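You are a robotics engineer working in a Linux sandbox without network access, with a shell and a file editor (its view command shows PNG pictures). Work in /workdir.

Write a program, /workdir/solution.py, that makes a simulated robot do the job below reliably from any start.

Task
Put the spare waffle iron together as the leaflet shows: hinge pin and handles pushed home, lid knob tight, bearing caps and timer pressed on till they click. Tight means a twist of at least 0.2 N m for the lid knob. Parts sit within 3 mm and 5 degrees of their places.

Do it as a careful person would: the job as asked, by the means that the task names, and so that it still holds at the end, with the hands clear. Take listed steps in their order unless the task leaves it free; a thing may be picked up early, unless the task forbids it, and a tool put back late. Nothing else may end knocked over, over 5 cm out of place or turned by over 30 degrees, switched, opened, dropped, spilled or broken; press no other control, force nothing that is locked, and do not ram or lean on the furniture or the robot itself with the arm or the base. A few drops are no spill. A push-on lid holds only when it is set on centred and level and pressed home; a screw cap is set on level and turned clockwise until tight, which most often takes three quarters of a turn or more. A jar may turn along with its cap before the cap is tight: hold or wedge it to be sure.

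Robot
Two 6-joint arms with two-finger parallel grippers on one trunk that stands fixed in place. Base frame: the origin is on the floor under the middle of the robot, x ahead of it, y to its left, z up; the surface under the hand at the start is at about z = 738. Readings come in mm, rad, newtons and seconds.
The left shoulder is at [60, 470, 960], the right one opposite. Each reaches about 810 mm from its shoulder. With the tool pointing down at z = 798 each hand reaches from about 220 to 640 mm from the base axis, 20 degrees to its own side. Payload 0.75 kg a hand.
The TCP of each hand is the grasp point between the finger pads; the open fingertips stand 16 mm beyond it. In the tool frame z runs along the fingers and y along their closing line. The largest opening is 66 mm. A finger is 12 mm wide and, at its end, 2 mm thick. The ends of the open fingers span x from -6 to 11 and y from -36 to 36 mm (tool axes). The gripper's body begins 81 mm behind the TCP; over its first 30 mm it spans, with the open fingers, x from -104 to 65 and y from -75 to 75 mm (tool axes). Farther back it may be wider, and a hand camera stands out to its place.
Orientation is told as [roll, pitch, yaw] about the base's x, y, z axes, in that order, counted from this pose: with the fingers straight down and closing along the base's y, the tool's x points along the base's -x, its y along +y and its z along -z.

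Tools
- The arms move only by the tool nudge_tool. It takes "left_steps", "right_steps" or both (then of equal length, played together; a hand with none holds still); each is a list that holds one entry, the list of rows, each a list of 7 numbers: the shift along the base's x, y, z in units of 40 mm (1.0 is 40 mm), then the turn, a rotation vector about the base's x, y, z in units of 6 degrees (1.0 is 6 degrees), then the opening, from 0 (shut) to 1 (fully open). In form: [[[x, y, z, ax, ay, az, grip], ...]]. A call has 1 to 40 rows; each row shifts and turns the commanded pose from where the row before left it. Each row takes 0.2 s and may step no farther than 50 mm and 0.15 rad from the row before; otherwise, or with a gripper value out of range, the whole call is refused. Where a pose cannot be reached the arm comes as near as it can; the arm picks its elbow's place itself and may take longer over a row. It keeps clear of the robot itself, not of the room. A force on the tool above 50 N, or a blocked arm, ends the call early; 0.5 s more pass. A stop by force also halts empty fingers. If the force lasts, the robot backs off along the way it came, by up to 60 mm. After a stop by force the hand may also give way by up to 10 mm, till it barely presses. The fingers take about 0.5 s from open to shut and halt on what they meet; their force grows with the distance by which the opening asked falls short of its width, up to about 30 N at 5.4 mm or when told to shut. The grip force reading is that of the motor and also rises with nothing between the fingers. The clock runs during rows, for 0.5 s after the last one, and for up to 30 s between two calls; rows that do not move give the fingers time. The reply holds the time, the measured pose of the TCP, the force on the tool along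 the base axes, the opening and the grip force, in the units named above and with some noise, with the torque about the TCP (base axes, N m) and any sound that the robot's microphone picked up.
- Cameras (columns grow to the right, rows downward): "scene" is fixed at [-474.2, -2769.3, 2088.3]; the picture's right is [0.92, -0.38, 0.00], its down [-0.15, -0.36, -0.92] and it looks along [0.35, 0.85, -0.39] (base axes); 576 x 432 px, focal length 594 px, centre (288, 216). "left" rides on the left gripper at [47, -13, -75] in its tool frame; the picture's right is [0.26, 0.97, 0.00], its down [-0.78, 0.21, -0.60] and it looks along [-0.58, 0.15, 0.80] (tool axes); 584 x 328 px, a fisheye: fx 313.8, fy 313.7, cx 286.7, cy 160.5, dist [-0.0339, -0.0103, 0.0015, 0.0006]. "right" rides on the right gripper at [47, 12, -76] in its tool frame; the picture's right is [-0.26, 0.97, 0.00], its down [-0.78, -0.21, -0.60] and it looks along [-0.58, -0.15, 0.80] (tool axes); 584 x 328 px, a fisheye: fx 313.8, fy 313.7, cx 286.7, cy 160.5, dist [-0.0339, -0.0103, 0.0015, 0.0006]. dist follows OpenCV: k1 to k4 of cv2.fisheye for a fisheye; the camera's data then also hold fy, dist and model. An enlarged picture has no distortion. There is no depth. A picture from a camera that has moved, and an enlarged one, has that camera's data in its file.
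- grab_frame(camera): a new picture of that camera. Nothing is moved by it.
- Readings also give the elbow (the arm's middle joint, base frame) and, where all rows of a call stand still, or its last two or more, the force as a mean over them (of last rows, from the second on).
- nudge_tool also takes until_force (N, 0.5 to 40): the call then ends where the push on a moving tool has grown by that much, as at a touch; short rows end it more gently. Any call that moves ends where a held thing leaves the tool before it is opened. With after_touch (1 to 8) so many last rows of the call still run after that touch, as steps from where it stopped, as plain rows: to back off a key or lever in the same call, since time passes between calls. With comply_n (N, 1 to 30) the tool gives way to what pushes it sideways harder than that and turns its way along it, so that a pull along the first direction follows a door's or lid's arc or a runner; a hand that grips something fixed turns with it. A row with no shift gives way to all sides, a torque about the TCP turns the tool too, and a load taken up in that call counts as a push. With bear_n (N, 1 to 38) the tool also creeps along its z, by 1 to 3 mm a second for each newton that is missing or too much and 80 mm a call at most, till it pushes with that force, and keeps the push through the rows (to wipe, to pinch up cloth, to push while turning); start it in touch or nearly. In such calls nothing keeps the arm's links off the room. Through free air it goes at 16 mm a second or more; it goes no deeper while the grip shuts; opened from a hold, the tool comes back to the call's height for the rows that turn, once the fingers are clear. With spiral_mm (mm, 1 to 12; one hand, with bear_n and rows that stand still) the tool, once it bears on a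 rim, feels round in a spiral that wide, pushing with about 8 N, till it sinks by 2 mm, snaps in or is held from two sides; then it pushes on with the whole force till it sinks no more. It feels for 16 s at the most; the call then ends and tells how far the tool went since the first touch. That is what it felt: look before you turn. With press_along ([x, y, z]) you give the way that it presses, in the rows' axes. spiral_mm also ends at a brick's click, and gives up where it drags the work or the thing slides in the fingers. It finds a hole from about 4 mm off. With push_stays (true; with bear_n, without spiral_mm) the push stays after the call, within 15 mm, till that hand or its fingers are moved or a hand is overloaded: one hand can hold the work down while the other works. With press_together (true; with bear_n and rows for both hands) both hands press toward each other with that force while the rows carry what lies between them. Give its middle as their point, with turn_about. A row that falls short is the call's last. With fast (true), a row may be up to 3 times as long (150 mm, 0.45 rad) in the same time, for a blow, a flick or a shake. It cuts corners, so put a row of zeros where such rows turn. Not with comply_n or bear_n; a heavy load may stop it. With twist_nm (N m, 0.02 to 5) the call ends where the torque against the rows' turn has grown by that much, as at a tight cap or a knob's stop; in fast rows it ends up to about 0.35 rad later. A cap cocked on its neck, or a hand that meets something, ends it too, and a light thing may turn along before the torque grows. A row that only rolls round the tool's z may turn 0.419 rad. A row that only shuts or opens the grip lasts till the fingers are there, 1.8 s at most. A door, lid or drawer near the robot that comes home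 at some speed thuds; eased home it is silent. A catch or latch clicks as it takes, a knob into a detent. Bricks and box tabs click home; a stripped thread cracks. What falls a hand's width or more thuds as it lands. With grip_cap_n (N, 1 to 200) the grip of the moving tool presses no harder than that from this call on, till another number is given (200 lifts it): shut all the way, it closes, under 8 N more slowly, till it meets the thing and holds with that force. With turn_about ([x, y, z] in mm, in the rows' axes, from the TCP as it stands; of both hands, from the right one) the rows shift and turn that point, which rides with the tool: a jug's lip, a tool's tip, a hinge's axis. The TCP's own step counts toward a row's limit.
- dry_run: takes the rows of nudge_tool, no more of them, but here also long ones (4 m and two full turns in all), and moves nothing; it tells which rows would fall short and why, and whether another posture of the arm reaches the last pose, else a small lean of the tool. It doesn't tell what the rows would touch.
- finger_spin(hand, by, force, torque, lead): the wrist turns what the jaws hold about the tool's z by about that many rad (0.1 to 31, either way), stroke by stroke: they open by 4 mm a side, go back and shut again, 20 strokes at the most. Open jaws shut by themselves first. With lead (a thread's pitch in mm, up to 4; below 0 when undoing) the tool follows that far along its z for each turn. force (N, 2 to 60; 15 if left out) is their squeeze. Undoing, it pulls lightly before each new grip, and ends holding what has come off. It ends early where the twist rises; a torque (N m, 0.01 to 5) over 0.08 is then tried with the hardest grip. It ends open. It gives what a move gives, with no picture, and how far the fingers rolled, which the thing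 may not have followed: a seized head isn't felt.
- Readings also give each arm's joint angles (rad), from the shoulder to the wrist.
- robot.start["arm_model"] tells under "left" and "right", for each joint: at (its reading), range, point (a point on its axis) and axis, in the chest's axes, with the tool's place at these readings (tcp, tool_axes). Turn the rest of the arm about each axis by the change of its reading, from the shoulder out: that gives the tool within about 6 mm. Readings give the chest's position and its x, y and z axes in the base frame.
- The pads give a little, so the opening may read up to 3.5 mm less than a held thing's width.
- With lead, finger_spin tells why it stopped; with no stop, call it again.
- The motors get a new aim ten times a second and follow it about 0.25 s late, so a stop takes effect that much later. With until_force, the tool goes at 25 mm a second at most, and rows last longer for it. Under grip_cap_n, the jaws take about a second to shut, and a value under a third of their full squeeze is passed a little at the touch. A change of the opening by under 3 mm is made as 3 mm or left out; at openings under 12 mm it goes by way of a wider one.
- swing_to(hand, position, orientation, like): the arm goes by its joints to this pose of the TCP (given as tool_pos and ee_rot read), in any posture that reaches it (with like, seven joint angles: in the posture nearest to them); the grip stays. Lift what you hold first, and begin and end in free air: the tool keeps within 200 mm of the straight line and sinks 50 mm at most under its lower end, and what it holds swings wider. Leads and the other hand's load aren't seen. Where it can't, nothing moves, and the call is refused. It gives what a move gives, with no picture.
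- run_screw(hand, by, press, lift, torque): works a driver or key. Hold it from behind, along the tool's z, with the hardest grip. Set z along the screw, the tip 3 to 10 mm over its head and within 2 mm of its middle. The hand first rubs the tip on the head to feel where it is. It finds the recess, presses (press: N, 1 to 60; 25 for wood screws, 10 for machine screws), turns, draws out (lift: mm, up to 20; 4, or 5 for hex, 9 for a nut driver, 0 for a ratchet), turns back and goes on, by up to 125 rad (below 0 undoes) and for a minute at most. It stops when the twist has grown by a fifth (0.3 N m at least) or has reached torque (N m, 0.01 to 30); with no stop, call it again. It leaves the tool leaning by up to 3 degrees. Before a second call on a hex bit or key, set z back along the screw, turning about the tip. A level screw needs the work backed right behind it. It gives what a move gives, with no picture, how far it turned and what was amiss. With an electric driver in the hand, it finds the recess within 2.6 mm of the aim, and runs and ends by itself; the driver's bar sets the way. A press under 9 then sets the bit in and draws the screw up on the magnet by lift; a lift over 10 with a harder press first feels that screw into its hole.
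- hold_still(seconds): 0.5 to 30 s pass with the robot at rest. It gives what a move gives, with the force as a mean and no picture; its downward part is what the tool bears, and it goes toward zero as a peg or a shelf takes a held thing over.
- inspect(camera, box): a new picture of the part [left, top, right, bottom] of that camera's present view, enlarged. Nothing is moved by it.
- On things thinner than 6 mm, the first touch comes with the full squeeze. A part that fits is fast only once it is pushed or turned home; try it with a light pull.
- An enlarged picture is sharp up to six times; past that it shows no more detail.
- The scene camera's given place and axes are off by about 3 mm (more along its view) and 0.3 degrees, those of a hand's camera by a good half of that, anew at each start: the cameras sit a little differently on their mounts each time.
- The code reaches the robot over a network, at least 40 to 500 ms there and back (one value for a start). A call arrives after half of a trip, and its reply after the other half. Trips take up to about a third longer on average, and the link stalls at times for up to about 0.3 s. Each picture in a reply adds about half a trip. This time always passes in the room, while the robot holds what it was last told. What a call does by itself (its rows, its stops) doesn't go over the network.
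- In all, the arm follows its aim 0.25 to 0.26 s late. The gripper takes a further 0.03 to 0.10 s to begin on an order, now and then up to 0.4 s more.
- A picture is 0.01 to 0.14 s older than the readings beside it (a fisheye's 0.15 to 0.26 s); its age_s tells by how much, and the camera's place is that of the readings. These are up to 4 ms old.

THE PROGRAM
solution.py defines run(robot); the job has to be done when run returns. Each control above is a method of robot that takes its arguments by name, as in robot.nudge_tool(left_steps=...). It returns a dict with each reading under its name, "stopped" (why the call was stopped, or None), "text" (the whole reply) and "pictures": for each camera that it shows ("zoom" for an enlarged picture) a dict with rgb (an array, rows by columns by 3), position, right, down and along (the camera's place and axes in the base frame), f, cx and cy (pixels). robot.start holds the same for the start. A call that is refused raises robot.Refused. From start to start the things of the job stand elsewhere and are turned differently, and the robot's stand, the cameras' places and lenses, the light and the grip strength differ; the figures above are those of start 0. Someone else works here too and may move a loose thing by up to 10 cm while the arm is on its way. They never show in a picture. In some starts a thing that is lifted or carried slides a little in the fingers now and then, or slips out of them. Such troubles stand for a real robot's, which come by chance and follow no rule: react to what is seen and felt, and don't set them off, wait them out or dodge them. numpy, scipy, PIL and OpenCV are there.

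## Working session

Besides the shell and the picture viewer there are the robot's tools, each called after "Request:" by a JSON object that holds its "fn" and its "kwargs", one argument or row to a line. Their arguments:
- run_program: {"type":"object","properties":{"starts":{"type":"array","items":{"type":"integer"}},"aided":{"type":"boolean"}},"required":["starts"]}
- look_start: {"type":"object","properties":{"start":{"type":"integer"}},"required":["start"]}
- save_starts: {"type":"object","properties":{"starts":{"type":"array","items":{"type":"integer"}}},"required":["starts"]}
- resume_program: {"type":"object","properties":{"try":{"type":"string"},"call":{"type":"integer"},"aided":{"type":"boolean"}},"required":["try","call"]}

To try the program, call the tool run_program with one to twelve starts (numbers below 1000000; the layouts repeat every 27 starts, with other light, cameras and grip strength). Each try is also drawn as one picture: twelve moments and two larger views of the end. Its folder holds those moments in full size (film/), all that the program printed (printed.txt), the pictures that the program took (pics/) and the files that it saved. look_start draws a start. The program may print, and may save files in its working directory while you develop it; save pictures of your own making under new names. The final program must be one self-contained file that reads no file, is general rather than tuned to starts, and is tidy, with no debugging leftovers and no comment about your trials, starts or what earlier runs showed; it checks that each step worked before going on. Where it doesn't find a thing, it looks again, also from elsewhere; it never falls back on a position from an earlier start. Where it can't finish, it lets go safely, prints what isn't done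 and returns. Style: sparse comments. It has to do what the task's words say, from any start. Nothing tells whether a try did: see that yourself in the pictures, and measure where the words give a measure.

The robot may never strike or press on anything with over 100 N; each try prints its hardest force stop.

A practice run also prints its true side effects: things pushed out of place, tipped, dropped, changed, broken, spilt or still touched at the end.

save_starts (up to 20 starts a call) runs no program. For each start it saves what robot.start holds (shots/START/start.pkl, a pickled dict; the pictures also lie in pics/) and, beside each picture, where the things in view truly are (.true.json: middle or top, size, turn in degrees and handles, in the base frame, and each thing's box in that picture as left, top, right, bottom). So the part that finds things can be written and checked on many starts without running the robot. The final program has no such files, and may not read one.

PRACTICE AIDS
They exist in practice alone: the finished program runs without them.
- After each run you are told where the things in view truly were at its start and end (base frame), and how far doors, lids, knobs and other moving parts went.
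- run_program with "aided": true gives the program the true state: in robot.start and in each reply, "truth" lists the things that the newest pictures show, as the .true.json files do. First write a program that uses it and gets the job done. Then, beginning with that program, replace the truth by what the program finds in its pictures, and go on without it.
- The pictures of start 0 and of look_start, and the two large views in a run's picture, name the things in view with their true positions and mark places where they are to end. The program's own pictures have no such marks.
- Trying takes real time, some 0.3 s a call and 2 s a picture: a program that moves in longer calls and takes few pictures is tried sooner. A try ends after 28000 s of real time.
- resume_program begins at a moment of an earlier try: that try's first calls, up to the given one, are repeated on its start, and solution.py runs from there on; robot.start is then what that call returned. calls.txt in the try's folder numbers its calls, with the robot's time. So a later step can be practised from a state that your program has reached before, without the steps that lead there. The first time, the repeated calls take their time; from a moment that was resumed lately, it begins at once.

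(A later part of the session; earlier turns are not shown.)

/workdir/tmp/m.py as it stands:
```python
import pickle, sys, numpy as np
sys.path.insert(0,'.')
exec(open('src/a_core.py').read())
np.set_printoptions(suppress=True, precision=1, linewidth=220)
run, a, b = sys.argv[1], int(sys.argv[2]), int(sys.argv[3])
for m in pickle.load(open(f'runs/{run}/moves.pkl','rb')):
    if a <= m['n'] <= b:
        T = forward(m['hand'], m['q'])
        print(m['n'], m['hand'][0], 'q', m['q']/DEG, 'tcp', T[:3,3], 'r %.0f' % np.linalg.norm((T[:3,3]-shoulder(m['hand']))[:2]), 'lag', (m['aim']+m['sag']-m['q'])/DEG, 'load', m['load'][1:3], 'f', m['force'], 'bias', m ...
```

```bash
cd /workdir; for s in 1 4; do echo == $s; cut -c1-200 runs/043_start$s/out.txt | head -40; done; cut -c1-210 tmp/kin_all.txt | grep -v "15 ok" | head
```

```text
== 1
    v6 r fingers       ok  m0.89 n178 s 1.4 d(0.5 1.2 -0.7 | -0.0 0.0 -0.1) 
    v8 r fingers       ok  m0.86 n159 s 0.6 d(0.1 0.0 -0.1 | 0.0 0.1 -0.1) 
      try v10 frame         r0.80 GOOD m0.71 n153 s 1.5 tint 0.88 sh[0.87 1.   0.75 0.88] f[0.72 0.7  0.81 0.74] at [ 633. -115.]  true frame 2 mm 5 deg
      try v10 frame         r0.79 GOOD m0.70 n153 s 1.5 tint 0.88 sh[0.87 1.   0.75 0.88] f[0.72 0.7  0.81 0.74] at [ 633. -115.]  true frame 2 mm 5 deg
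    v10 r frame         ok  m0.71 n153 s 1.5 d(8.4 15.1 -0.4 | -1.0 -2.7 -8.0) err [ 3.09 25.12  0.  ] 4.7
    v12 r frame         ok  m0.79 n162 s 2.6 d(7.3 10.4 1.9 | 1.4 -0.3 -0.7) err [ 3.67 12.46  0.7 ] 1.3
    v14 r frame         ok  m0.66 n137 s 8.4 d(6.1 1.0 -0.5 | 0.3 -0.4 -0.1) err [8.94 9.17 1.26] 0.8
    v16 r frame         ok  m0.69 n137 s 3.5 d(-2.0 -0.2 -0.1 | -0.1 0.1 0.2) err [8.21 9.94 0.09] 0.9
    v19 l fingers       ok  m0.84 n177 s 2.8 d(0.2 -2.0 -1.9 | 0.2 -0.0 -0.1) 
    v21 l fingers       ok  m0.87 n162 s 0.7 d(0.2 -0.1 -0.4 | 0.1 -0.0 -0.1) 
      try v23 frame         r0.85 no   m0.75 n150 s 1.3 tint 0.52 sh[0.58 0.26 0.2  0.26] f[0.73 0.87 0.68 0.76] at [634. -99.]  true frame 17 mm 4 deg
      try v23 frame         r0.84 no   m0.74 n150 s 1.0 tint 0.52 sh[0.58 0.26 0.2  0.26] f[0.73 0.87 0.68 0.76] at [634. -99.]  true frame 18 mm 4 deg
      try v23 frame         r0.84 no   m0.74 n149 s 1.0 tint 0.63 sh[0.22 0.29 0.55 0.28] f[0.69 0.87 0.71 0.74] at [634. -99.]  true frame 17 mm -176 deg
      try v23 frame         r0.83 no   m0.74 n149 s 1.2 tint 0.63 sh[0.22 0.29 0.55 0.28] f[0.69 0.87 0.71 0.74] at [634. -99.]  true frame 17 mm -176 deg
      try v25 frame         r0.86 no   m0.75 n155 s 0.8 tint 0.57 sh[0.47 0.26 0.22 0.26] f[0.79 0.79 0.7  0.79] at [ 633. -100.]  true frame 17 mm 4 deg
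      try v25 frame         r0.85 no   m0.74 n154 s 0.7 tint 0.57 sh[0.48 0.24 0.21 0.25] f[0.77 0.75 0.7  0.79] at [634. -99.]  true frame 17 mm 4 deg
      try v25 frame         r0.46 no   m0.49 n157 s 2.4 tint 0.46 sh[0.74 0.86 0.49 0.77] f[0.5  0.63 0.43 0.54] at [627. -90.]  true frame 27 mm -85 deg
      try v25 frame         r0.46 no   m0.49 n158 s 2.4 tint 0.46 sh[0.79 0.81 0.29 0.7 ] f[0.57 0.57 0.36 0.54] at [600. -90.]  true frame 44 mm -86 deg
      try v27 frame         r0.84 no   m0.74 n144 s 1.8 tint 0.51 sh[0.54 0.23 0.18 0.23] f[0.76 0.75 0.66 0.77] at [634. -98.]  true frame 18 mm 4 deg
      try v27 frame         r0.82 no   m0.72 n144 s 1.3 tint 0.51 sh[0.54 0.23 0.18 0.23] f[0.75 0.74 0.66 0.76] at [635. -98.]  true frame 18 mm 4 deg
      try v27 frame         r0.82 no   m0.73 n143 s 1.7 tint 0.63 sh[0.19 0.26 0.5  0.24] f[0.65 0.77 0.73 0.74] at [634. -99.]  true frame 17 mm -176 deg
      try v27 frame         r0.82 no   m0.73 n143 s 1.4 tint 0.63 sh[0.19 0.25 0.5  0.24] f[0.65 0.75 0.72 0.74] at [635. -98.]  true frame 18 mm -176 deg
      try v29 frame         r0.82 no   m0.71 n150 s 1.0 tint 0.51 sh[0.44 0.23 0.19 0.23] f[0.78 0.71 0.65 0.78] at [ 634. -101.]  true frame 15 mm 4 deg
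      try v29 frame         r0.39 no   m0.48 n152 s 5.3 tint 0.42 sh[0.57 0.47 0.31 0.5 ] f[0.52 0.65 0.32 0.51] at [605. -92.]  true frame 38 mm -86 deg
      try v29 frame         r0.33 no   m0.39 n 97 s13.3 tint 0.54 sh[0.35 0.06 0.16 0.17] f[0.43 0.4  0.11 0.29] at [ 687. -259.]  true handle 114 mm -178 deg
      try v31 frame         r0.90 no   m0.79 n149 s 0.9 tint 0.61 sh[0.62 0.3  0.25 0.3 ] f[0.78 0.86 0.77 0.78] at [632. -95.]  true frame 21 mm 4 deg
      try v31 frame         r0.90 no   m0.79 n149 s 1.3 tint 0.61 sh[0.62 0.3  0.25 0.3 ] f[0.77 0.86 0.77 0.78] at [631. -95.]  true frame 21 mm 4 deg
      try v31 frame         r0.88 no   m0.78 n148 s 0.9 tint 0.70 sh[0.26 0.33 0.56 0.31] f[0.77 0.86 0.76 0.77] at [632. -95.]  true frame 21 mm -176 deg
      try v33 frame         r0.81 no   m0.71 n137 s 1.2 tint 0.59 sh[0.63 0.21 0.18 0.24] f[0.73 0.75 0.7  0.76] at [636. -99.]  true frame 17 mm 3 deg
      try v33 frame         r0.81 no   m0.71 n137 s 1.1 tint 0.61 sh[0.62 0.21 0.18 0.24] f[0.72 0.74 0.71 0.75] at [636. -99.]  true frame 17 mm 3 deg
      try v33 frame         r0.79 no   m0.72 n138 s 2.4 tint 0.62 sh[0.18 0.21 0.57 0.24] f[0.71 0.78 0.71 0.71] at [639. -98.]  true frame 19 mm -177 deg
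      try v33 frame         r0.77 no   m0.68 n138 s 1.1 tint 0.64 sh[0.19 0.23 0.58 0.25] f[0.71 0.73 0.7  0.73] at [636. -98.]  true frame 18 mm -177 deg
      try v35 frame         r0.72 no   m0.73 n138 s 1.6 tint 0.69 sh[0.47 0.19 0.1  0.18] f[0.76 0.58 0.85 0.75] at [ 637. -105.]  true frame 11 mm 3 deg
      try v37 frame         r0.90 no   m0.78 n164 s 1.0 tint 0.63 sh[0.3  0.36 0.3  0.27] f[0.79 0.81 0.8  0.8 ] at [631. -98.]  true frame 18 mm 3 deg
      try v37 frame         r0.56 no   m0.54 n164 s 2.4 tint 0.63 sh[0.4  0.51 0.3  0.37] f[0.44 0.56 0.67 0.55] at [ 617. -100.]  true frame 24 mm 8 deg
      try v37 frame         r0.44 no   m0.45 n167 s 5.4 tint 0.53 sh[0.27 0.82 0.42 0.56] f[0.57 0.56 0.35 0.51] at [601. -96.]  true frame 40 mm -87 deg
      try v37 frame         r0.37 no   m0.42 n177 s 4.0 tint 0.53 sh[0.15 0.15 0.54 0.3 ] f[0.49 0.62 0.32 0.41] at [ 625. -104.]  true frame 16 mm -88 deg
Traceback (most recent call last):
  File "solution.py", line 3443, in full_run
    action(); say('FINISHED')
== 4
    v6 r fingers       ok  m0.88 n177 s 1.1 d(-0.3 1.7 0.1 | -0.1 -0.0 -0.0) 
    v8 r fingers       ok  m0.87 n162 s 0.2 d(0.0 0.0 -0.0 | -0.0 -0.0 -0.0) 
      try v10 frame         r0.89 GOOD m0.77 n147 s 0.9 tint 0.83 sh[1.   0.74 0.96 0.89] f[0.83 0.72 0.81 0.79] at [ 675. -235.]  true frame 13 mm -5 deg
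    v10 r frame         ok  m0.77 n147 s 0.9 d(0.9 10.8 -6.6 | -0.2 2.1 0.7) err [ -9.29 -26.2   -6.25] -4.9
    v12 r frame         ok  m0.81 n165 s16.1 d(-16.9 -10.0 -2.8 | -3.2 1.4 0.8) err [  2.27 -12.63  -3.94] -0.0
    v14 r frame         ok  m0.79 n160 s 7.9 d(-1.9 -5.7 2.2 | -0.7 0.5 0.2) err [ 0.53 -2.41 -3.48] 0.6
    v16 r frame         ok  m0.73 n165 s11.4 d(-1.2 0.6 0.1 | -0.5 0.2 0.1) err [ 3.82 -8.17 -2.67] 0.2
    v19 l fingers       ok  m0.86 n177 s 0.5 d(-0.4 -0.6 0.5 | -0.0 -0.0 0.1) 
    v21 l fingers       ok  m0.86 n165 s 0.6 d(0.0 -0.0 -0.1 | -0.0 0.0 0.1) 
      try v23 frame         r0.85 no   m0.85 n150 s 0.6 tint 0.65 sh[0.24 0.18 0.29 0.18] f[0.82 0.88 0.84 0.84] at [ 685. -212.]  true frame 13 mm -179 deg
      try v23 frame         r0.81 no   m0.84 n149 s 0.7 tint 0.47 sh[0.32 0.16 0.23 0.17] f[0.84 0.88 0.82 0.84] at [ 685. -212.]  true frame 13 mm 1 deg
      try v23 frame         r0.59 no   m0.58 n162 s 9.7 tint 0.52 sh[0.43 0.51 0.29 0.36] f[0.49 0.81 0.45 0.63] at [ 670. -145.]  true frame 81 mm -178 deg
      try v25 frame         r0.86 no   m0.86 n145 s 0.5 tint 0.52 sh[0.25 0.18 0.24 0.17] f[0.83 0.88 0.85 0.84] at [ 684. -211.]  true frame 14 mm 1 deg
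      try v25 frame         r0.85 no   m0.85 n146 s 0.7 tint 0.70 sh[0.25 0.21 0.23 0.17] f[0.84 0.88 0.83 0.84] at [ 684. -211.]  true frame 14 mm -179 deg
      try v25 frame         r0.75 no   m0.68 n147 s 6.8 tint 0.70 sh[0.67 0.59 0.26 0.47] f[0.78 0.76 0.42 0.73] at [ 664. -195.]  true frame 36 mm -178 deg
      try v27 frame         r0.87 no   m0.83 n143 s 1.0 tint 0.43 sh[0.54 0.   0.19 0.21] f[0.8  0.   0.86 0.8 ] at [ 692. -213.]  true frame 14 mm 2 deg
      try v27 frame         r0.69 no   m0.80 n142 s 0.9 tint 0.29 sh[0.2  0.   0.57 0.23] f[0.86 0.89 0.75 0.75] at [ 692. -213.]  true frame 14 mm -178 deg
      try v27 frame         r0.42 no   m0.46 n135 s 3.2 tint 0.48 sh[0.66 0.69 0.66 0.71] f[0.3  0.78 0.35 0.47] at [ 675. -236.]  true frame 14 mm 1 deg
Traceback (most recent call last):
  File "solution.py", line 3443, in full_run
    action(); say('FINISHED')
    ~~~~~~^^
  File "solution.py", line 3263, in work
    self.get_bearings(arm)
    ~~~~~~~~~~~~~~~~~^^^^^
  File "solution.py", line 1823, in get_bearings
    raise Trouble("the frame is not found")
<run_path>.Trouble: the frame is not found
FAILED
 mv hou   both housi [413. 274.] -123 1.1 (-116, 20, 32, 10.8) (232, 20, 14, 10.9)   both eared [409. 145.] -52 2.7 (-64, 40, 18, 10.4) (0, 20, 7, 10.5)   drag handle 40.0
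 mv hou   both housi [383. 281.] -116 1.0 (-116, 20, 32, 10.7) (232, 20, 14, 10.7)   both eared [385. 141.] -45 2.5 (-64, 40, 15, 10.5) (0, 20, 7, 10.1)   drag handle 55.0
 mv hou   trouble table no way to move the bearing cap
   trouble table no way to move the bearing cap
   trouble table no way to move the bearing cap
19 15 table: no way to move the bearing cap calls 125 pics 28 cpu 9 [ 680. -195.]
19 attempt prepare park shift_to attempt prepare park shift_to attempt prepare park shift_to attempt prepare park shift_to |      put r 333 tilt 0 effort 5.7
```

```bash
cd /workdir && for s in 0 2 6 10 22; do echo == $s; grep -E "^(####|TROUBLE|LOST|FINISHED|FAILED|JUDGE)" runs/043_start$s/out.txt | cut -c1-190; done
```

```text
== 0
#### attempt done=0 table c79 t178 cpu49
#### attempt done=0 drip pan c323 t630 cpu74
#### attempt done=1 bearing block c358 t699 cpu81
#### attempt done=2 bearing block c396 t770 cpu90
#### attempt done=3 housing c429 t820 cpu94
#### attempt done=4 bearing cap c476 t909 cpu108
#### attempt done=5 bearing cap c520 t982 cpu114
#### attempt done=6 handle c567 t1061 cpu120
#### attempt done=7 eared grid c639 t1156 cpu128
#### attempt done=8 bossed grid c720 t1304 cpu150
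#### attempt done=9 lid c761 t1377 cpu159
#### attempt done=10 hinge pin c808 t1469 cpu168
#### attempt done=11 lid knob c878 t1590 cpu180
#### attempt done=12 timer c981 t1811 cpu189
#### attempt done=13 handle c1044 t1917 cpu196
#### attempt done=14 frame c1126 t2044 cpu208
#### attempt done=14 frame c1129 t2048 cpu209
#### attempt done=14 frame c1132 t2053 cpu211
#### attempt done=14 frame c1154 t2100 cpu215
FINISHED
JUDGE drip pan       [-0.07 -1.   -0.  ] yaw 0.0 height 32.0
JUDGE bearing block  [-0.33  0.49  0.  ] yaw 0.0 height 40.0
JUDGE bearing block  [ 0.6  -0.58  0.  ] yaw 0.0 height 40.0
JUDGE housing        [-0.82  1.2   0.  ] yaw 0.0 height 49.0
JUDGE bearing cap    [ 0.33 -0.49  0.  ] yaw 0.0 height 36.0
JUDGE bearing cap    [0.4  0.51 0.  ] yaw 0.0 height 36.0
JUDGE handle         [-0.42  0.61 -1.  ] yaw 0.0 height 20.0
JUDGE eared grid     [-1.    0.07  0.  ] yaw 1.0 height 25.0
JUDGE bossed grid    [-1.17  0.79  0.  ] yaw 0.0 height 57.0
JUDGE lid            [-1.3   0.73 -1.  ] yaw 0.0 height 47.0
JUDGE hinge pin      [-1.19  0.14 -2.  ] yaw 1.0 height 22.0
JUDGE lid knob       [ 1.46  1.2  -1.  ] yaw -0.0 height 21.0
JUDGE timer          [-1.54  1.08 -2.  ] yaw 0.0 height 20.0
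JUDGE handle         [-1.35  1.68 -1.  ] yaw 0.0 height 20.0
== 2
LOST c62 hinge pin
#### attempt done=0 table c84 t189 cpu51
#### attempt done=0 drip pan c321 t674 cpu75
#### attempt done=1 bearing block c357 t757 cpu82
#### attempt done=2 bearing block c394 t827 cpu86
#### attempt done=3 housing c428 t891 cpu91
#### attempt done=4 bearing cap c473 t984 cpu103
#### attempt done=5 bearing cap c530 t1100 cpu110
#### attempt done=6 handle c595 t1215 cpu118
#### attempt done=7 eared grid c661 t1318 cpu125
#### attempt done=8 bossed grid c743 t1479 cpu144
TROUBLE c756 Trouble('the bossed grid slipped out') | <lambda> do_step fit_bossed lay_on install fetch take take measure_held
LOST c756 bossed grid
TROUBLE c789 Trouble('the left hand was stopped on its way') | <lambda> do_step fit_bossed lay_on install line_up make_way travel
TROUBLE c834 Trouble('the left hand was stopped on its way') | <lambda> do_step fit_bossed lay_on install line_up make_way travel
TROUBLE c850 Trouble('the left hand was stopped on its way') | free_hands put_back set_down make_way travel
#### attempt done=9 lid c920 t1863 cpu200
#### attempt done=10 hinge pin c958 t1953 cpu209
#### attempt done=11 lid knob c1039 t2110 cpu221
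#### attempt done=12 timer c1132 t2346 cpu232
#### attempt done=13 handle c1185 t2444 cpu239
#### attempt done=14 frame c1253 t2550 cpu248
#### attempt done=14 frame c1273 t2590 cpu251
#### attempt done=14 frame c1275 t2596 cpu252
#### attempt done=14 frame c1292 t2629 cpu254
FINISHED
JUDGE drip pan       [-0.  0. -0.] yaw 0.0 height 32.0
JUDGE bearing block  [ 0.08  0.24 -0.  ] yaw 0.0 height 40.0
JUDGE bearing block  [-0.05 -1.24 -0.  ] yaw 0.0 height 40.0
JUDGE housing        [-1.02  1.4   0.  ] yaw 0.0 height 49.0
JUDGE bearing cap    [-0.08 -0.24 -0.  ] yaw 0.0 height 36.0
JUDGE bearing cap    [-0.05 -1.24 -0.  ] yaw 0.0 height 36.0
JUDGE handle         [ 0.07  1.72 -1.  ] yaw 0.0 height 20.0
JUDGE eared grid     [-1.03  0.96  0.  ] yaw 0.0 height 25.0
JUDGE bossed grid    [0.93 2.03 0.  ] yaw 0.0 height 57.0
JUDGE lid            [-1.47  0.13 -1.  ] yaw 0.0 height 46.0
JUDGE hinge pin      [-0.62 -0.08 -2.  ] yaw 1.0 height 22.0
JUDGE lid knob       [ 1.29  1.23 -1.  ] yaw -0.0 height 21.0
JUDGE timer          [-0.75  0.99 -2.  ] yaw 0.0 height 20.0
JUDGE handle         [-0.92  1.68 -1.  ] yaw 0.0 height 20.0
== 6
#### attempt done=0 table c92 t208 cpu43
#### attempt done=0 drip pan c306 t593 cpu62
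#### attempt done=1 bearing block c349 t663 cpu68
#### attempt done=2 bearing block c384 t722 cpu73
LOST c386 bearing block
TROUBLE c386 Trouble('the bearing block is not where it was') | <lambda> do_step fit_block plug_in install fetch take take reach_for sight
TROUBLE c495 Missing('not found: bearing block') | survey
FAILED
JUDGE drip pan       [-1.   -0.07 -0.  ] yaw 0.0 height 32.0
JUDGE bearing block  [-0.74  1.42  0.  ] yaw 1.0 height 40.0
JUDGE bearing block  [299.26   1.42  -0.  ] yaw 1.0 height 40.0
JUDGE housing        [-427.62  -19.02 -106.  ] yaw -29.0 height 49.0
JUDGE bearing cap    [-417.4   -42.68 -104.  ] yaw -89.0 height 36.0
JUDGE bearing cap    [ 338.26  -44.05 -104.  ] yaw -88.0 height 36.0
JUDGE handle         [  39.35  224.17 -116.  ] yaw 75.0 height 20.0
JUDGE eared grid     [-297.04  233.85 -110.  ] yaw 1.0 height 25.0
JUDGE bossed grid    [-554.23  285.03 -129.  ] yaw 0.0 height 58.0
JUDGE lid            [ 334.86    8.74 -136.  ] yaw 0.0 height 46.0
JUDGE hinge pin      [ 318.71  167.52 -136.  ] yaw 2.0 height 20.0
JUDGE lid knob       [ 361.31  151.57 -171.  ] yaw 0.0 height 21.0
JUDGE timer          [ 464.85   95.69 -172.  ] yaw -118.0 height 20.0
JUDGE handle         [  39.35  224.17 -148.  ] yaw 75.0 height 20.0
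== 10
LOST c65 drip pan
LOST c99 drip pan
#### attempt done=0 table c130 t296 cpu78
LOST c197 handle
TROUBLE c197 Trouble('the handle is not where it was') | prepare park shift_to take take reach_for sight
LOST c299 bearing block
TROUBLE c314 Trouble('the bearing block is not where it was') | prepare park shift_to set_down sight
#### attempt done=0 drip pan c404 t790 cpu112
#### attempt done=1 bearing block c442 t868 cpu124
#### attempt done=2 bearing block c480 t934 cpu132
#### attempt done=3 housing c518 t995 cpu138
#### attempt done=4 bearing cap c566 t1080 cpu150
#### attempt done=5 bearing cap c621 t1164 cpu156
#### attempt done=6 handle c675 t1253 cpu163
#### attempt done=7 eared grid c749 t1346 cpu170
TROUBLE c774 Trouble('the left hand was stopped on its way') | <lambda> do_step fit_eared bring_by_both reach_for make_way travel
TROUBLE c779 Trouble('the left hand was stopped on its way') | <lambda> do_step fit_eared bring_by_both reach_for make_way travel
TROUBLE c784 Trouble('the left hand was stopped on its way') | <lambda> do_step fit_eared bring_by_both reach_for make_way travel
TROUBLE c789 Trouble('the left hand was stopped on its way') | <lambda> do_step fit_eared bring_by_both reach_for make_way travel
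TROUBLE c794 Trouble('the left hand was stopped on its way') | <lambda> do_step fit_eared bring_by_both reach_for make_way travel
FAILED
JUDGE drip pan       [-0.  0. -0.] yaw 0.0 height 32.0
JUDGE bearing block  [-1.21 -0.09  0.  ] yaw 0.0 height 40.0
JUDGE bearing block  [ 0.79 -0.19  0.  ] yaw 0.0 height 40.0
JUDGE housing        [-1.95 -0.04  0.  ] yaw 0.0 height 49.0
JUDGE bearing cap    [-0.21 -0.14  1.  ] yaw 0.0 height 36.0
JUDGE bearing cap    [ 0.79 -0.19  1.  ] yaw 0.0 height 36.0
JUDGE handle         [-1.67  0.52  0.  ] yaw 0.0 height 20.0
JUDGE eared grid     [-278.93    8.61 -110.  ] yaw 39.0 height 25.0
JUDGE bossed grid    [-543.48  310.87 -129.  ] yaw 0.0 height 58.0
JUDGE lid            [ 349.62   -8.58 -136.  ] yaw -2.0 height 46.0
JUDGE hinge pin      [ 587.45  127.15 -136.  ] yaw 120.0 height 20.0
JUDGE lid knob       [ 569.39  -83.91 -171.  ] yaw -0.0 height 21.0
JUDGE timer          [ 495.65  184.29 -172.  ] yaw -122.0 height 20.0
JUDGE handle         [ -1.67   0.52 -32.  ] yaw 0.0 height 20.0
== 22
LOST c84 hinge pin
#### attempt done=0 table c132 t228 cpu77
LOST c198 bearing block
TROUBLE c211 Trouble('the bearing block is not where it was') | prepare park shift_to set_down sight
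#### attempt done=0 drip pan c385 t681 cpu103
#### attempt done=1 bearing block c442 t778 cpu114
#### attempt done=2 bearing block c480 t842 cpu118
#### attempt done=3 housing c522 t911 cpu124
#### attempt done=4 bearing cap c569 t997 cpu137
#### attempt done=5 bearing cap c631 t1097 cpu143
#### attempt done=6 handle c689 t1196 cpu152
#### attempt done=7 eared grid c772 t1309 cpu159
#### attempt done=8 bossed grid c859 t1476 cpu186
TROUBLE c872 Trouble('the left hand was stopped on its way') | <lambda> do_step fit_bossed lay_on install line_up make_way travel
TROUBLE c888 Trouble('the left hand was stopped on its way') | free_hands put_back set_down make_way travel
TROUBLE c904 Trouble('the left hand was stopped on its way') | free_hands put_back set_down make_way travel
TROUBLE c920 Trouble('the left hand was stopped on its way') | free_hands put_back set_down make_way travel
TROUBLE c961 Trouble('the left hand was stopped on its way') | <lambda> do_step fit_bossed lay_on install line_up make_way travel
FAILED
JUDGE drip pan       [-1.  1.  0.] yaw 0.0 height 32.0
JUDGE bearing block  [ 0. -0.  0.] yaw 0.0 height 40.0
JUDGE bearing block  [ 0. -0. -0.] yaw 0.0 height 40.0
JUDGE housing        [ 0. -1.  0.] yaw 0.0 height 49.0
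JUDGE bearing cap    [ 0. -0.  0.] yaw -1.0 height 37.0
JUDGE bearing cap    [ 0. -1. -0.] yaw 1.0 height 36.0
JUDGE handle         [ 0. -0. -0.] yaw 0.0 height 20.0
JUDGE eared grid     [0. 0. 0.] yaw 0.0 height 25.0
JUDGE bossed grid    [  -5.72 -438.42 -129.  ] yaw -0.0 height 58.0
JUDGE lid            [ 355.5   -3.  -136. ] yaw 0.0 height 46.0
JUDGE hinge pin      [ 631.82  100.68 -136.  ] yaw 121.0 height 20.0
JUDGE lid knob       [ 576.   57. -171.] yaw -0.0 height 21.0
JUDGE timer          [ 505.25  -74.   -172.  ] yaw -1.0 height 20.0
JUDGE handle         [  0.   0. -32.] yaw 0.0 height 20.0
```

View /workdir/runs/043_start0/film.png

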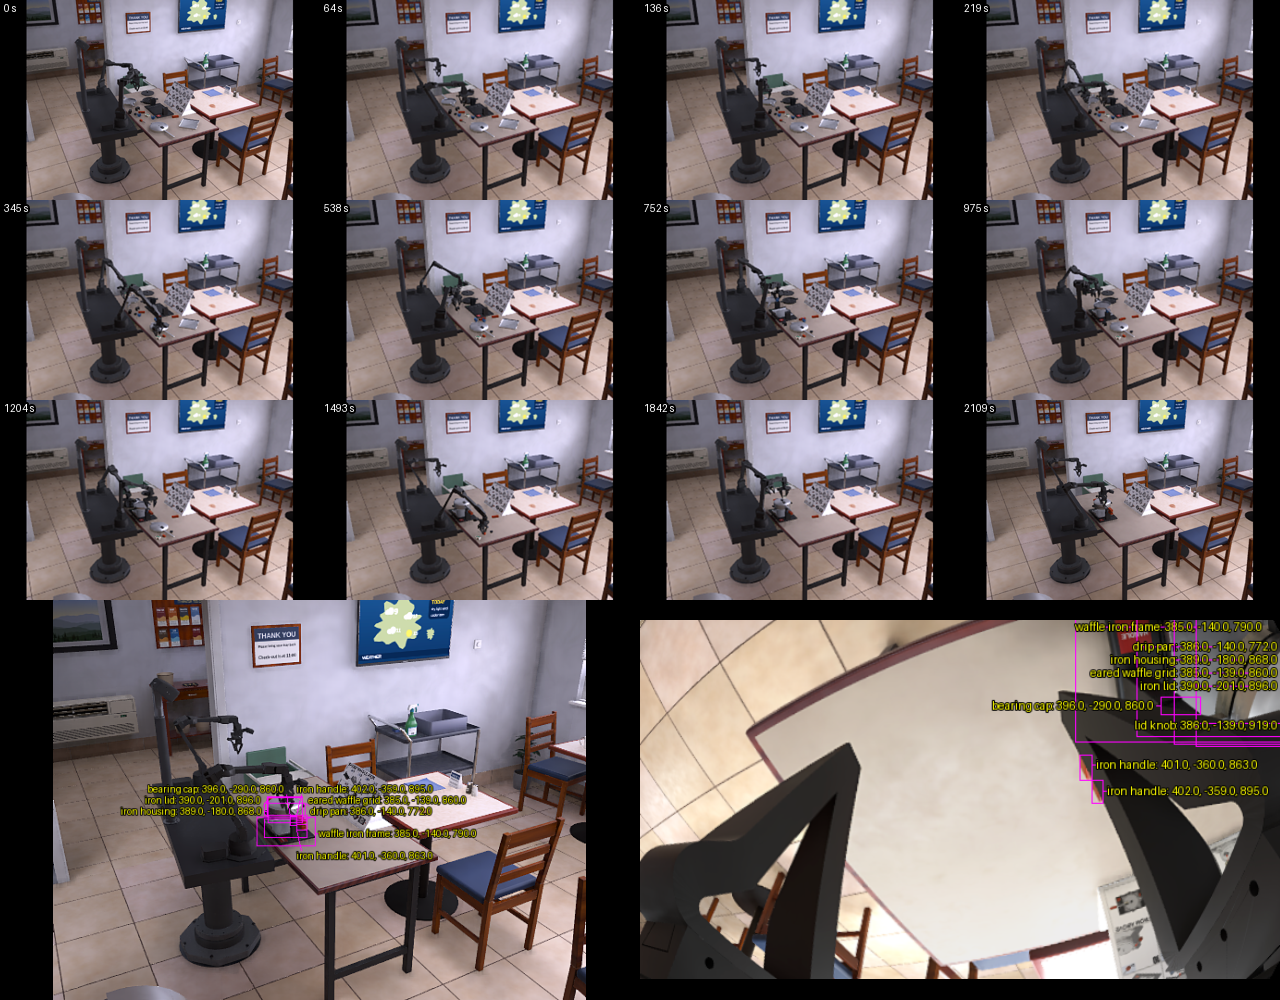

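```bash
cd /workdir && awk '/#### attempt done=8/,0' runs/043_start22/out.txt | grep -v "^    v" | cut -c1-330 | head -24; python tmp/m.py 043_start22 862 874
```

```text
#### attempt done=8 bossed grid c859 t1476 cpu186
## saved s8 859
== take bossed grid left c859 r 590 tilt 40 slant 0
      adv c865 l F0.0 left 1.2 off (1.0 1.4 1.0 | -0.1 -0.2 0.4) w42.2 f[-11.   0.   4.] dq[ 0.1  1.5 -0.9  0.3  0.2 -0. ]
      adv c866 l F0.0 left -0.2 off (0.8 1.0 -0.6 | -0.0 -0.1 0.4) w41.8 f[-1.  2.  4.] dq[ 0.1  1.4 -0.3  0.2  0.5 -0.3]
   held w21.5 (-0.1 -0.1 -0.8 | -0.0 0.3 0.0)
   !! call 872 nudge_tool {'stopped': 'stopped in row 37 (left hand): the force on the tool passed its limit at 61 N (the readings are from after the stop); the commanded pose is now the measured one'}
TROUBLE c872 Trouble('the left hand was stopped on its way') | <lambda> do_step fit_bossed lay_on install line_up make_way travel
   !! call 874 nudge_tool {'stopped': 'stopped in row 5 (left hand): the force on the tool passed its limit at 50 N (the readings are from after the stop); the commanded pose is now the measured one'}
   !! call 876 nudge_tool {'stopped': 'stopped in row 3 (left hand): the force on the tool passed its limit at 50 N (the readings are from after the stop); the commanded pose is now the measured one'}
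   !! call 878 nudge_tool {'stopped': 'stopped in row 3 (left hand): the force on the tool passed its limit at 50 N (the readings are from after the stop); the commanded pose is now the measured one', 'heard': 'pop'}
   !! call 879 swing_to {'heard': 'snap'}
   !! call 880 nudge_tool {'stopped': 'stopped in row 3 (left hand): the force on the tool passed its limit at 50 N (the readings are from after the stop); the commanded pose is now the measured one'}
   !! call 882 nudge_tool {'stopped': 'stopped in row 3 (left hand): the force on the tool passed its limit at 50 N (the readings are from after the stop); the commanded pose is now the measured one'}
   !! call 884 nudge_tool {'stopped': 'stopped in row 4 (left hand): the force on the tool passed its limit at 50 N (the readings are from after the stop); the commanded pose is now the measured one'}
   !! call 886 nudge_tool {'stopped': 'stopped in row 3 (left hand): the force on the tool passed its limit at 50 N (the readings are from after the stop); the commanded pose is now the measured one'}
   !! call 888 nudge_tool {'stopped': 'stopped in row 3 (left hand): the force on the tool passed its limit at 50 N (the readings are from after the stop); the commanded pose is now the measured one'}
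TROUBLE c888 Trouble('the left hand was stopped on its way') | free_hands put_back set_down make_way travel
   !! call 890 nudge_tool {'stopped': 'stopped in row 3 (left hand): the force on the tool passed its limit at 50 N (the readings are from after the stop); the commanded pose is now the measured one'}
   !! call 892 nudge_tool {'stopped': 'stopped in row 9 (left hand): the force on the tool passed its limit at 50 N (the readings are from after the stop); the commanded pose is now the measured one'}
   !! call 894 nudge_tool {'stopped': 'stopped in row 4 (left hand): the force on the tool passed its limit at 50 N (the readings are from after the stop); the commanded pose is now the measured one'}
   !! call 896 nudge_tool {'stopped': 'stopped in row 3 (left hand): the force on the tool passed its limit at 50 N (the readings are from after the stop); the commanded pose is now the measured one'}
   !! call 898 nudge_tool {'stopped': 'stopped in row 3 (left hand): the force on the tool passed its limit at 50 N (the readings are from after the stop); the commanded pose is now the measured one'}
   !! call 900 nudge_tool {'stopped': 'stopped in row 4 (left hand): the force on the tool passed its limit at 50 N (the readings are from after the stop); the commanded pose is now the measured one'}
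862 l q [ -3.   45.4  78.9  48.5  45.7 -96.4] tcp [630.1 392.9 801.9] r 575 lag [-0.1  1.4 -0.7  0.6  0.  -0.3] load [8.8 3.4] f [-12.2   0.2   4.1] bias [-0.6  0.1]
863 l q [ -2.9  45.8  78.6  48.8  45.6 -96.5] tcp [631.7 391.2 800.6] r 577 lag [-0.1  1.6 -1.1  0.6  0.2 -0.2] load [8.8 3.4] f [-12.2  -0.    4.4] bias [-0.6  0.4]
864 l q [ -1.7  49.   75.6  49.3  44.5 -96. ] tcp [641.4 380.8 785.4] r 588 lag [-0.   1.5 -0.8  0.6 -0.  -0. ] load [9.  3.4] f [-12.3   0.1   5.2] bias [-0.8  0.8]
865 l q [ -1.5  49.5  75.2  49.7  44.  -96. ] tcp [642.8 379.1 782.1] r 590 lag [ 0.1  1.5 -0.9  0.3  0.2 -0. ] load [9.1 3.4] f [-10.6   0.    4.1] bias [-0.7  0.6]
866 l q [ -1.4  49.7  75.2  49.6  43.9 -96. ] tcp [642.6 378.7 780.5] r 590 lag [ 0.1  1.4 -0.3  0.2  0.5 -0.3] load [9.1 3.4] f [-0.9  1.7  4.5] bias [-0.7  0.6]
867 l q [ -1.3  49.7  75.3  49.6  43.9 -95.9] tcp [642.4 377.4 780.6] r 590 lag [-0.   1.4 -0.3  0.2  0.5 -0.3] load [9.1 3.4] f [-1.4  0.6  4.2] bias [-0.7  0.6]
868 l q [  -2.5   46.    83.1   53.2   42.4 -101.9] tcp [618.2 386.3 780.5] r 564 lag [-0.5 -0.7  0.9  0.8 -0.4 -0.8] load [8.7 3.3] f [15.6  0.4 -6.4] bias [-0.7  0.6]
869 l q [ -2.5  43.5  83.1  50.   44.6 -97.8] tcp [615.8 386.5 800.8] r 562 lag [-0.2 -1.2 -0.2  0.7  0.  -0.3] load [10.   4.1] f [ 10.    0.4 -15.3] bias [-0.7  0.6]
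871 r q [ -2.4 -26.8 121.7  -1.4  82.5  -5.2] tcp [ 285.7 -484.4 1029.6] r 226 lag [-0.5 -0.8  1.3  0.1 -0.7 -0.6] load [2.2 3.9] f [7.6 0.4 1.4] bias [ 0.2 -0.7]
872 l q [64.3 51.9 27.9 -3.8 63.6  1.2] tcp [ 368.9 -144.2  990.9] r 688 lag [-0.1 -0.3 -0.5  0.7 -0.  -0.3] load [11.7  5.3] f [-8.7 17.3 -9.1] bias [0.3 0.5]
874 l q [58.3 51.9 34.1  1.2 61.5 -7.3] tcp [ 413.8 -110.5  950.3] r 680 lag [-0.1 -0.3 -0.5  0.7 -0.  -0.3] load [11.7  5.3] f [-12.8  21.1  -9.5] bias [0.3 0.5]
```

```bash
cd /workdir && awk '/#### attempt done=7/,0' runs/043_start10/out.txt | grep -v "^    v" | cut -c1-260 | head -16; python tmp/m.py 043_start10 766 785; for s in 0 2; do awk '/#### attempt done=8/,/done=9/' runs/043_start$s/out.txt | grep -v "^    v" | grep -v adv | cut -c1-200 | head -14; done
```

```text
#### attempt done=7 eared grid c749 t1346 cpu170
## saved s7 749
      adv c755 l F0.0 left 1.4 off (0.5 0.3 1.9 | -0.1 -0.1 0.4) w43.9 f[-6.  4.  5.] dq[-0.1  1.2 -0.3  0.  -0.3 -0.2]
      adv c756 l F0.0 left -0.2 off (-0.0 0.3 -0.2 | 0.1 0.0 -0.0) w43.9 f[-6.  6.  4.] dq[-0.   1.1 -0.1 -0.2 -0.3  0.2]
      adv c763 l F0.0 left 2.6 off (0.4 -1.2 2.6 | -0.5 -0.0 0.3) w27.6 f[-2.  5.  2.] dq[ 0.2  1.2 -0.1 -0.4 -0.1  0.3]
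      adv c764 l F0.0 left 0.4 off (-0.4 0.1 0.4 | -0.4 0.1 0.3) w27.6 f[ 0. -2.  1.] dq[ 0.2  1.1  0.4 -0.8 -0.1  0.1]
      adv c765 l F2.0 left 0.1 off (-0.5 0.2 0.1 | -0.3 0.0 0.3) w27.6 f[-2.  4.  2.] dq[ 0.1  1.2  0.1 -0.5  0.  -0. ]
   !! call 772 nudge_tool {'left hand out of reach, approached as far as the arm can': "row 5 (row 5: the arm would meet the robot's body; short by 3.0 mm and 0.052 rad)"}
   !! call 774 nudge_tool {'left hand out of reach, approached as far as the arm can': "row 1 (row 1: the arm would meet the robot's body; short by 4.0 mm and 0.07 rad)"}
TROUBLE c774 Trouble('the left hand was stopped on its way') | <lambda> do_step fit_eared bring_by_both reach_for make_way travel
   !! call 777 nudge_tool {'left hand out of reach, approached as far as the arm can': "row 1 (row 1: the arm would meet the robot's body; short by 5.0 mm and 0.07 rad)"}
   !! call 779 nudge_tool {'left hand out of reach, approached as far as the arm can': "row 1 (row 1: the arm would meet the robot's body; short by 5.0 mm and 0.07 rad)"}
TROUBLE c779 Trouble('the left hand was stopped on its way') | <lambda> do_step fit_eared bring_by_both reach_for make_way travel
   !! call 782 nudge_tool {'left hand out of reach, approached as far as the arm can': "row 1 (row 1: the arm would meet the robot's body; short by 5.0 mm and 0.07 rad)"}
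   !! call 784 nudge_tool {'left hand out of reach, approached as far as the arm can': "row 1 (row 1: the arm would meet the robot's body; short by 4.0 mm and 0.07 rad)"}
TROUBLE c784 Trouble('the left hand was stopped on its way') | <lambda> do_step fit_eared bring_by_both reach_for make_way travel
766 l q [ 70.5  45.4  84.5 -31.4  64.  126.3] tcp [300.1  72.3 761.9] r 465 lag [ 0.1  0.1  0.  -0.5  0.   0.1] load [8.3 2.9] f [ 1.3 -4.5 -4.5] bias [-0.1 -0.1]
767 l q [ 70.5  45.4  84.5 -31.7  63.9 126.3] tcp [301.   72.1 762.3] r 465 lag [ 0.1  0.1  0.  -0.2  0.1  0.1] load [8.3 2.9] f [ 1.6 -3.3 -3.6] bias [-0.1 -0.1]
768 l q [ 72.1  43.2  82.7 -30.5  68.1 125.5] tcp [290.5  62.4 789. ] r 468 lag [ 0.  -0.7 -0.1  0.  -0.2  0. ] load [8.3 3. ] f [ 1.1 -0.9 -7.2] bias [-0.1 -0.1]
769 l q [ 73.4  41.6  80.8 -29.7  71.8 124.8] tcp [281.8  54.1 811. ] r 471 lag [ 0.1 -0.7 -0.1 -0.1 -0.   0.1] load [8.3 3.2] f [ 0.9 -1.4 -6.8] bias [-0.1 -0.1]
772 l q [ 60.7  18.2 131.6 -78.   35.8 -35.2] tcp [337.2 210.1 814.8] r 380 lag [-0.   0.1  0.1 -0.2 -0.2  0.3] load [5.3 2.2] f [ 2.5 -8.4 -6.8] bias [-0.1 -0.1]
773 r q [ -3.  -26.3 121.5  -0.   86.3  -1.4] tcp [ 274.2 -481.4 1028.7] r 215 lag [-0.5 -0.6  0.4  0.3  0.1 -0.2] load [2.2 3.9] f [ 7.4 -0.1  2.1] bias [-0.1  0.4]
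774 l q [ 60.6  18.2 131.6 -78.2  35.7 -35.3] tcp [337.2 210.1 814.9] r 380 lag [-0.   0.1  0.1 -0.2 -0.2  0.3] load [5.3 2.2] f [ 1.5 -8.4 -7.2] bias [-0.1 -0.1]
775 r q [ 42.3   9.9  74.7   7.1 104.3  -0.6] tcp [ 323.7 -197.8 1077.3] r 379 lag [-0.2  0.3 -0.   0.5 -0.2 -0.1] load [6.1 3.8] f [-7.5 -6.9 -5.4] bias [ 0.2 -0. ]
777 l q [ 60.6  18.2 131.6 -78.2  35.7 -35.2] tcp [337.2 210.2 814.9] r 380 lag [-0.   0.1  0.1 -0.2 -0.2  0.3] load [5.3 2.2] f [ 2.2 -7.8 -6.1] bias [-0.1 -0.1]
778 r q [ -2.9 -26.5 121.8   0.   85.6  -1.4] tcp [ 275.  -480.7 1027.8] r 215 lag [-0.7 -0.6  0.6  0.2 -0.5 -0.4] load [2.2 3.9] f [ 6.4 -0.1  3.2] bias [ 0.3 -0.2]
779 l q [ 60.6  18.2 131.6 -78.2  35.7 -35.3] tcp [337.3 210.2 814.9] r 380 lag [-0.   0.1  0.1 -0.2 -0.2  0.3] load [5.3 2.2] f [ 3.  -7.1 -6.4] bias [-0.1 -0.1]
780 r q [ 50.7 -13.6 108.9   4.7  75.9  20.2] tcp [ 248.5 -214.5 1041.1] r 318 lag [-0.2  0.4 -0.3  0.3 -0.3 -0.1] load [3.7 4. ] f [-4.3 -5.3 -2.8] bias [ 0.2 -0.2]
782 l q [ 60.6  18.1 131.7 -78.2  35.7 -35.2] tcp [337.2 210.3 814.9] r 380 lag [-0.   0.1  0.1 -0.2 -0.2  0.3] load [5.3 2.2] f [ 2.3 -7.  -8. ] bias [-0.1 -0.1]
783 r q [ -2.7 -26.5 121.9  -0.1  85.2  -1.2] tcp [ 276.  -480.6 1027. ] r 216 lag [-0.8 -0.5  0.2  0.2  0.3 -0.7] load [2.2 3.9] f [7.3 0.  2.1] bias [ 0.1 -0. ]
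784 l q [ 60.6  18.1 131.7 -78.2  35.7 -35.2] tcp [337.2 210.3 814.9] r 380 lag [-0.   0.1  0.1 -0.2 -0.2  0.3] load [5.3 2.2] f [ 3.  -7.8 -6.9] bias [-0.1 -0.1]
785 r q [ 40.5 -13.1 108.4   8.1  79.2  -5.6] tcp [ 276.3 -248.5 1041.4] r 310 lag [-0.2  0.1 -0.1  0.4 -0.3 -0.4] load [3.7 4. ] f [-5.4 -4.5 -2.9] bias [0.1 0. ]
#### attempt done=8 bossed grid c720 t1304 cpu150
## saved s8 720
== take bossed grid left c720 r 594 tilt 40 slant 0
   held w21.2 (0.8 -0.1 -1.2 | -0.2 0.5 0.1)
   REPORT c750 bossed grid vs seat (-1.0 0.5 0.8 | -0.5 -0.0 0.7) truth [387.0, -138.0, 897.0] z[867.0, 926.0] yaw -111.0
   REPORT c755 bossed grid vs seat (-0.1 0.3 0.9 | -0.7 -0.0 0.8) truth [387.0, -138.0, 896.0] z[867.0, 926.0] yaw -111.0
   REPORT c761 bossed grid vs seat (-0.5 0.5 -0.2 | -0.1 -0.1 0.1) truth [386.0, -138.0, 895.0] z[867.0, 924.0] yaw -111.0
#### attempt done=9 lid c761 t1377 cpu159
#### attempt done=8 bossed grid c743 t1479 cpu144
## saved s8 743
== take bossed grid left c743 r 641 tilt 40 slant 0
TROUBLE c756 Trouble('the bossed grid slipped out') | <lambda> do_step fit_bossed lay_on install fetch take take measure_held
LOST c756 bossed grid
=== look right [ 400. -560.  744.] turn 0 c758 cpu 147 ['bossed grid']
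=== look right [ 690. -620.  744.] turn 0 c760 cpu 147 ['bossed grid']
=== look right [ 640. -360.  744.] turn 0 c762 cpu 148 ['bossed grid']
=== look right [ 590. -150.  744.] turn 0 c764 cpu 148 ['bossed grid']
=== look right [ 380. -260.  744.] turn 0 c766 cpu 149 ['bossed grid']
=== look right [380. -80. 744.] turn 0 c768 cpu 150 ['bossed grid']
=== look left [627. 396. 776.] turn 0 c771 cpu 151 ['bossed grid']
      try v773 bossed grid   r0.84 GOOD m0.84 n168 s 0.2 tint 0.96 sh[1. 1. 1. 1.] f[0.83 0.84 0.86 0.79] at [624. 398.]  true bossed grid 4 mm -1 deg
=== look left [625. 398. 776.] turn 0 c773 cpu 151 []
```

```bash
cd /workdir && cat tmp/k0.py; cat kin.py | head -70; grep -h "robot's body" runs/0[34]*/out.txt | cut -c1-60 | wc -l;  grep -l "robot's body" runs/*/out.txt; grep -oh "(row [0-9]*: [^;]*;" runs/*/out.txt | sed 's/row [0-9]*: //' | sort | uniq -c
```

```text
import pickle,os,sys,glob,traceback
sys.path.insert(0,'/workdir')
from topview import truth_of
TR={s:truth_of(s) for s in range(27)}
src=''.join(open(f).read() for f in sorted(glob.glob('/workdir/src/[a-z]_*.py'))+['/workdir/src/dev_log.py','/workdir/src/dev_kin.py'])
D='/workdir/runs/tmp/'+os.environ.get('TAG','x'); os.makedirs(D,exist_ok=True); os.chdir(D); open('all.py','w').write(src)
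exec(compile(src,'all.py','exec'))
Arm.learn=lambda self:None
Top=globals().get('Job',Workplace)
class Dev(Kin,Job): pass
class Fake:
    class Refused(Exception): pass
def world(s):
    f=Fake(); f.start=pickle.load(open(f'/workdir/shots/{s}/start.pkl','rb')); w=Dev(f)
    T=true_parts(dict(truth=TR[s])); zt=T[0][1][2,3]; w.table.local[2,3]=zt
    for k,P,t in T: w.parts.append(Part(w.belief,k,w.table,shifted(P,(0,0,-zt)),spread(3,3,.15,.05,.05,1)))
    w.leaflet=apply(w.of_kind(FRAME)[0].pose(),crust(corners(pm(260),(135,345),(0,275)),12.0))
    return w
import pickle,os,sys,glob,traceback
sys.path.insert(0,'/workdir')
from topview import truth_of
TR={s:truth_of(s) for s in range(27)}
src=''.join(open(f).read() for f in sorted(glob.glob('/workdir/src/[a-z]_*.py'))+['/workdir/src/dev_log.py','/workdir/src/dev_kin.py'])
D='/workdir/runs/tmp/'+os.environ.get('TAG','x'); os.makedirs(D,exist_ok=True); os.chdir(D); open('all.py','w').write(src)
exec(compile(src,'all.py','exec'))
Arm.learn=lambda self:None
Top=globals().get('Job',Workplace)
class Dev(Kin,Top): pass
class Fake:
    class Refused(Exception): pass
def draw(w,k=0.33):
    im=np.full((int(760*k),int(1560*k),3),255,np.uint8)
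    px=lambda P:((np.c_[680-P[:,1],920-P[:,0]])*k).astype(int)
    for sy in (470,-470): cv2.circle(im,tuple(px(np.array([[60,sy]]))[0].tolist()),int(560*k),(180,220,180),1)
    cv2.polylines(im,[px(apply(w.axes,[(*p,0) for p in rectangle((w.low[0],w.high[0]),(w.low[1],w.high[1]))]))],True,(200,200,200))
    COL={BLOCK:(255,100,0),CAP:(0,0,0),HANDLE:(0,0,255),PIN:(255,0,255),KNOB:(60,60,60),TIMER:(0,160,160)}
    for p in w.parts:
        for u,v in px(apply(p.pose(),p.kind.skin)):
            if 0<=v<im.shape[0] and 0<=u<im.shape[1]: im[v,u]=COL.get(p.kind,(150,150,150))
    return im
ims=[]
for s in eval(sys.argv[1]):
    f=Fake(); f.start=pickle.load(open(f'/workdir/shots/{s}/start.pkl','rb')); w=Dev(f); t0=time.process_time()
    T=true_parts(dict(truth=TR[s])); zt=T[0][1][2,3]; w.table.local[2,3]=zt
    for k,P,t in T: w.parts.append(Part(w.belief,k,w.table,shifted(P,(0,0,-zt)),spread(3,3,.15,.05,.05,1)))
    w.leaflet=apply(w.of_kind(FRAME)[0].pose(),crust(corners(pm(260),(135,345),(0,275)),12.0))
    say('START',s); res='ok'; im=None
    try:
        for arm in w.arms: w.rest(arm)
        w.plan_table(); w.attempt(w.prepare, 3); im=draw(w)
        if len(sys.argv)>2: st=w.steps(); w.assemble(st); w.check_over(st); w.stand_back()
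    except Trouble as e: res=w.doing+": "+str(e); im=None; say('TROUBLE',e); traceback.print_exc(file=OUT)
    print(s,len(T),res,'calls',w.calls,'pics',w.pics,'cpu %.0f'%(time.process_time()-t0),w.frame.pose()[:2,3],flush=True)
    im=draw(w) if im is None else im; cv2.putText(im,'%d %s'%(s,res),(5,15),0,0.5,(0,0,0)); ims.append(im)
while len(ims)%4: ims.append(ims[0]*0)
cv2.imwrite('a.png',np.vstack([np.hstack(ims[i:i+4]) for i in range(0,len(ims),4)]))
28
runs/037_start12/out.txt
runs/037_start14/out.txt
runs/037_start9/out.txt
runs/038_start0/out.txt
runs/043_start10/out.txt
      2 (joint 5 at its end (1 is at the shoulder);
      2 (the arm is stretched;
     28 (the arm would meet the robot's body;
```

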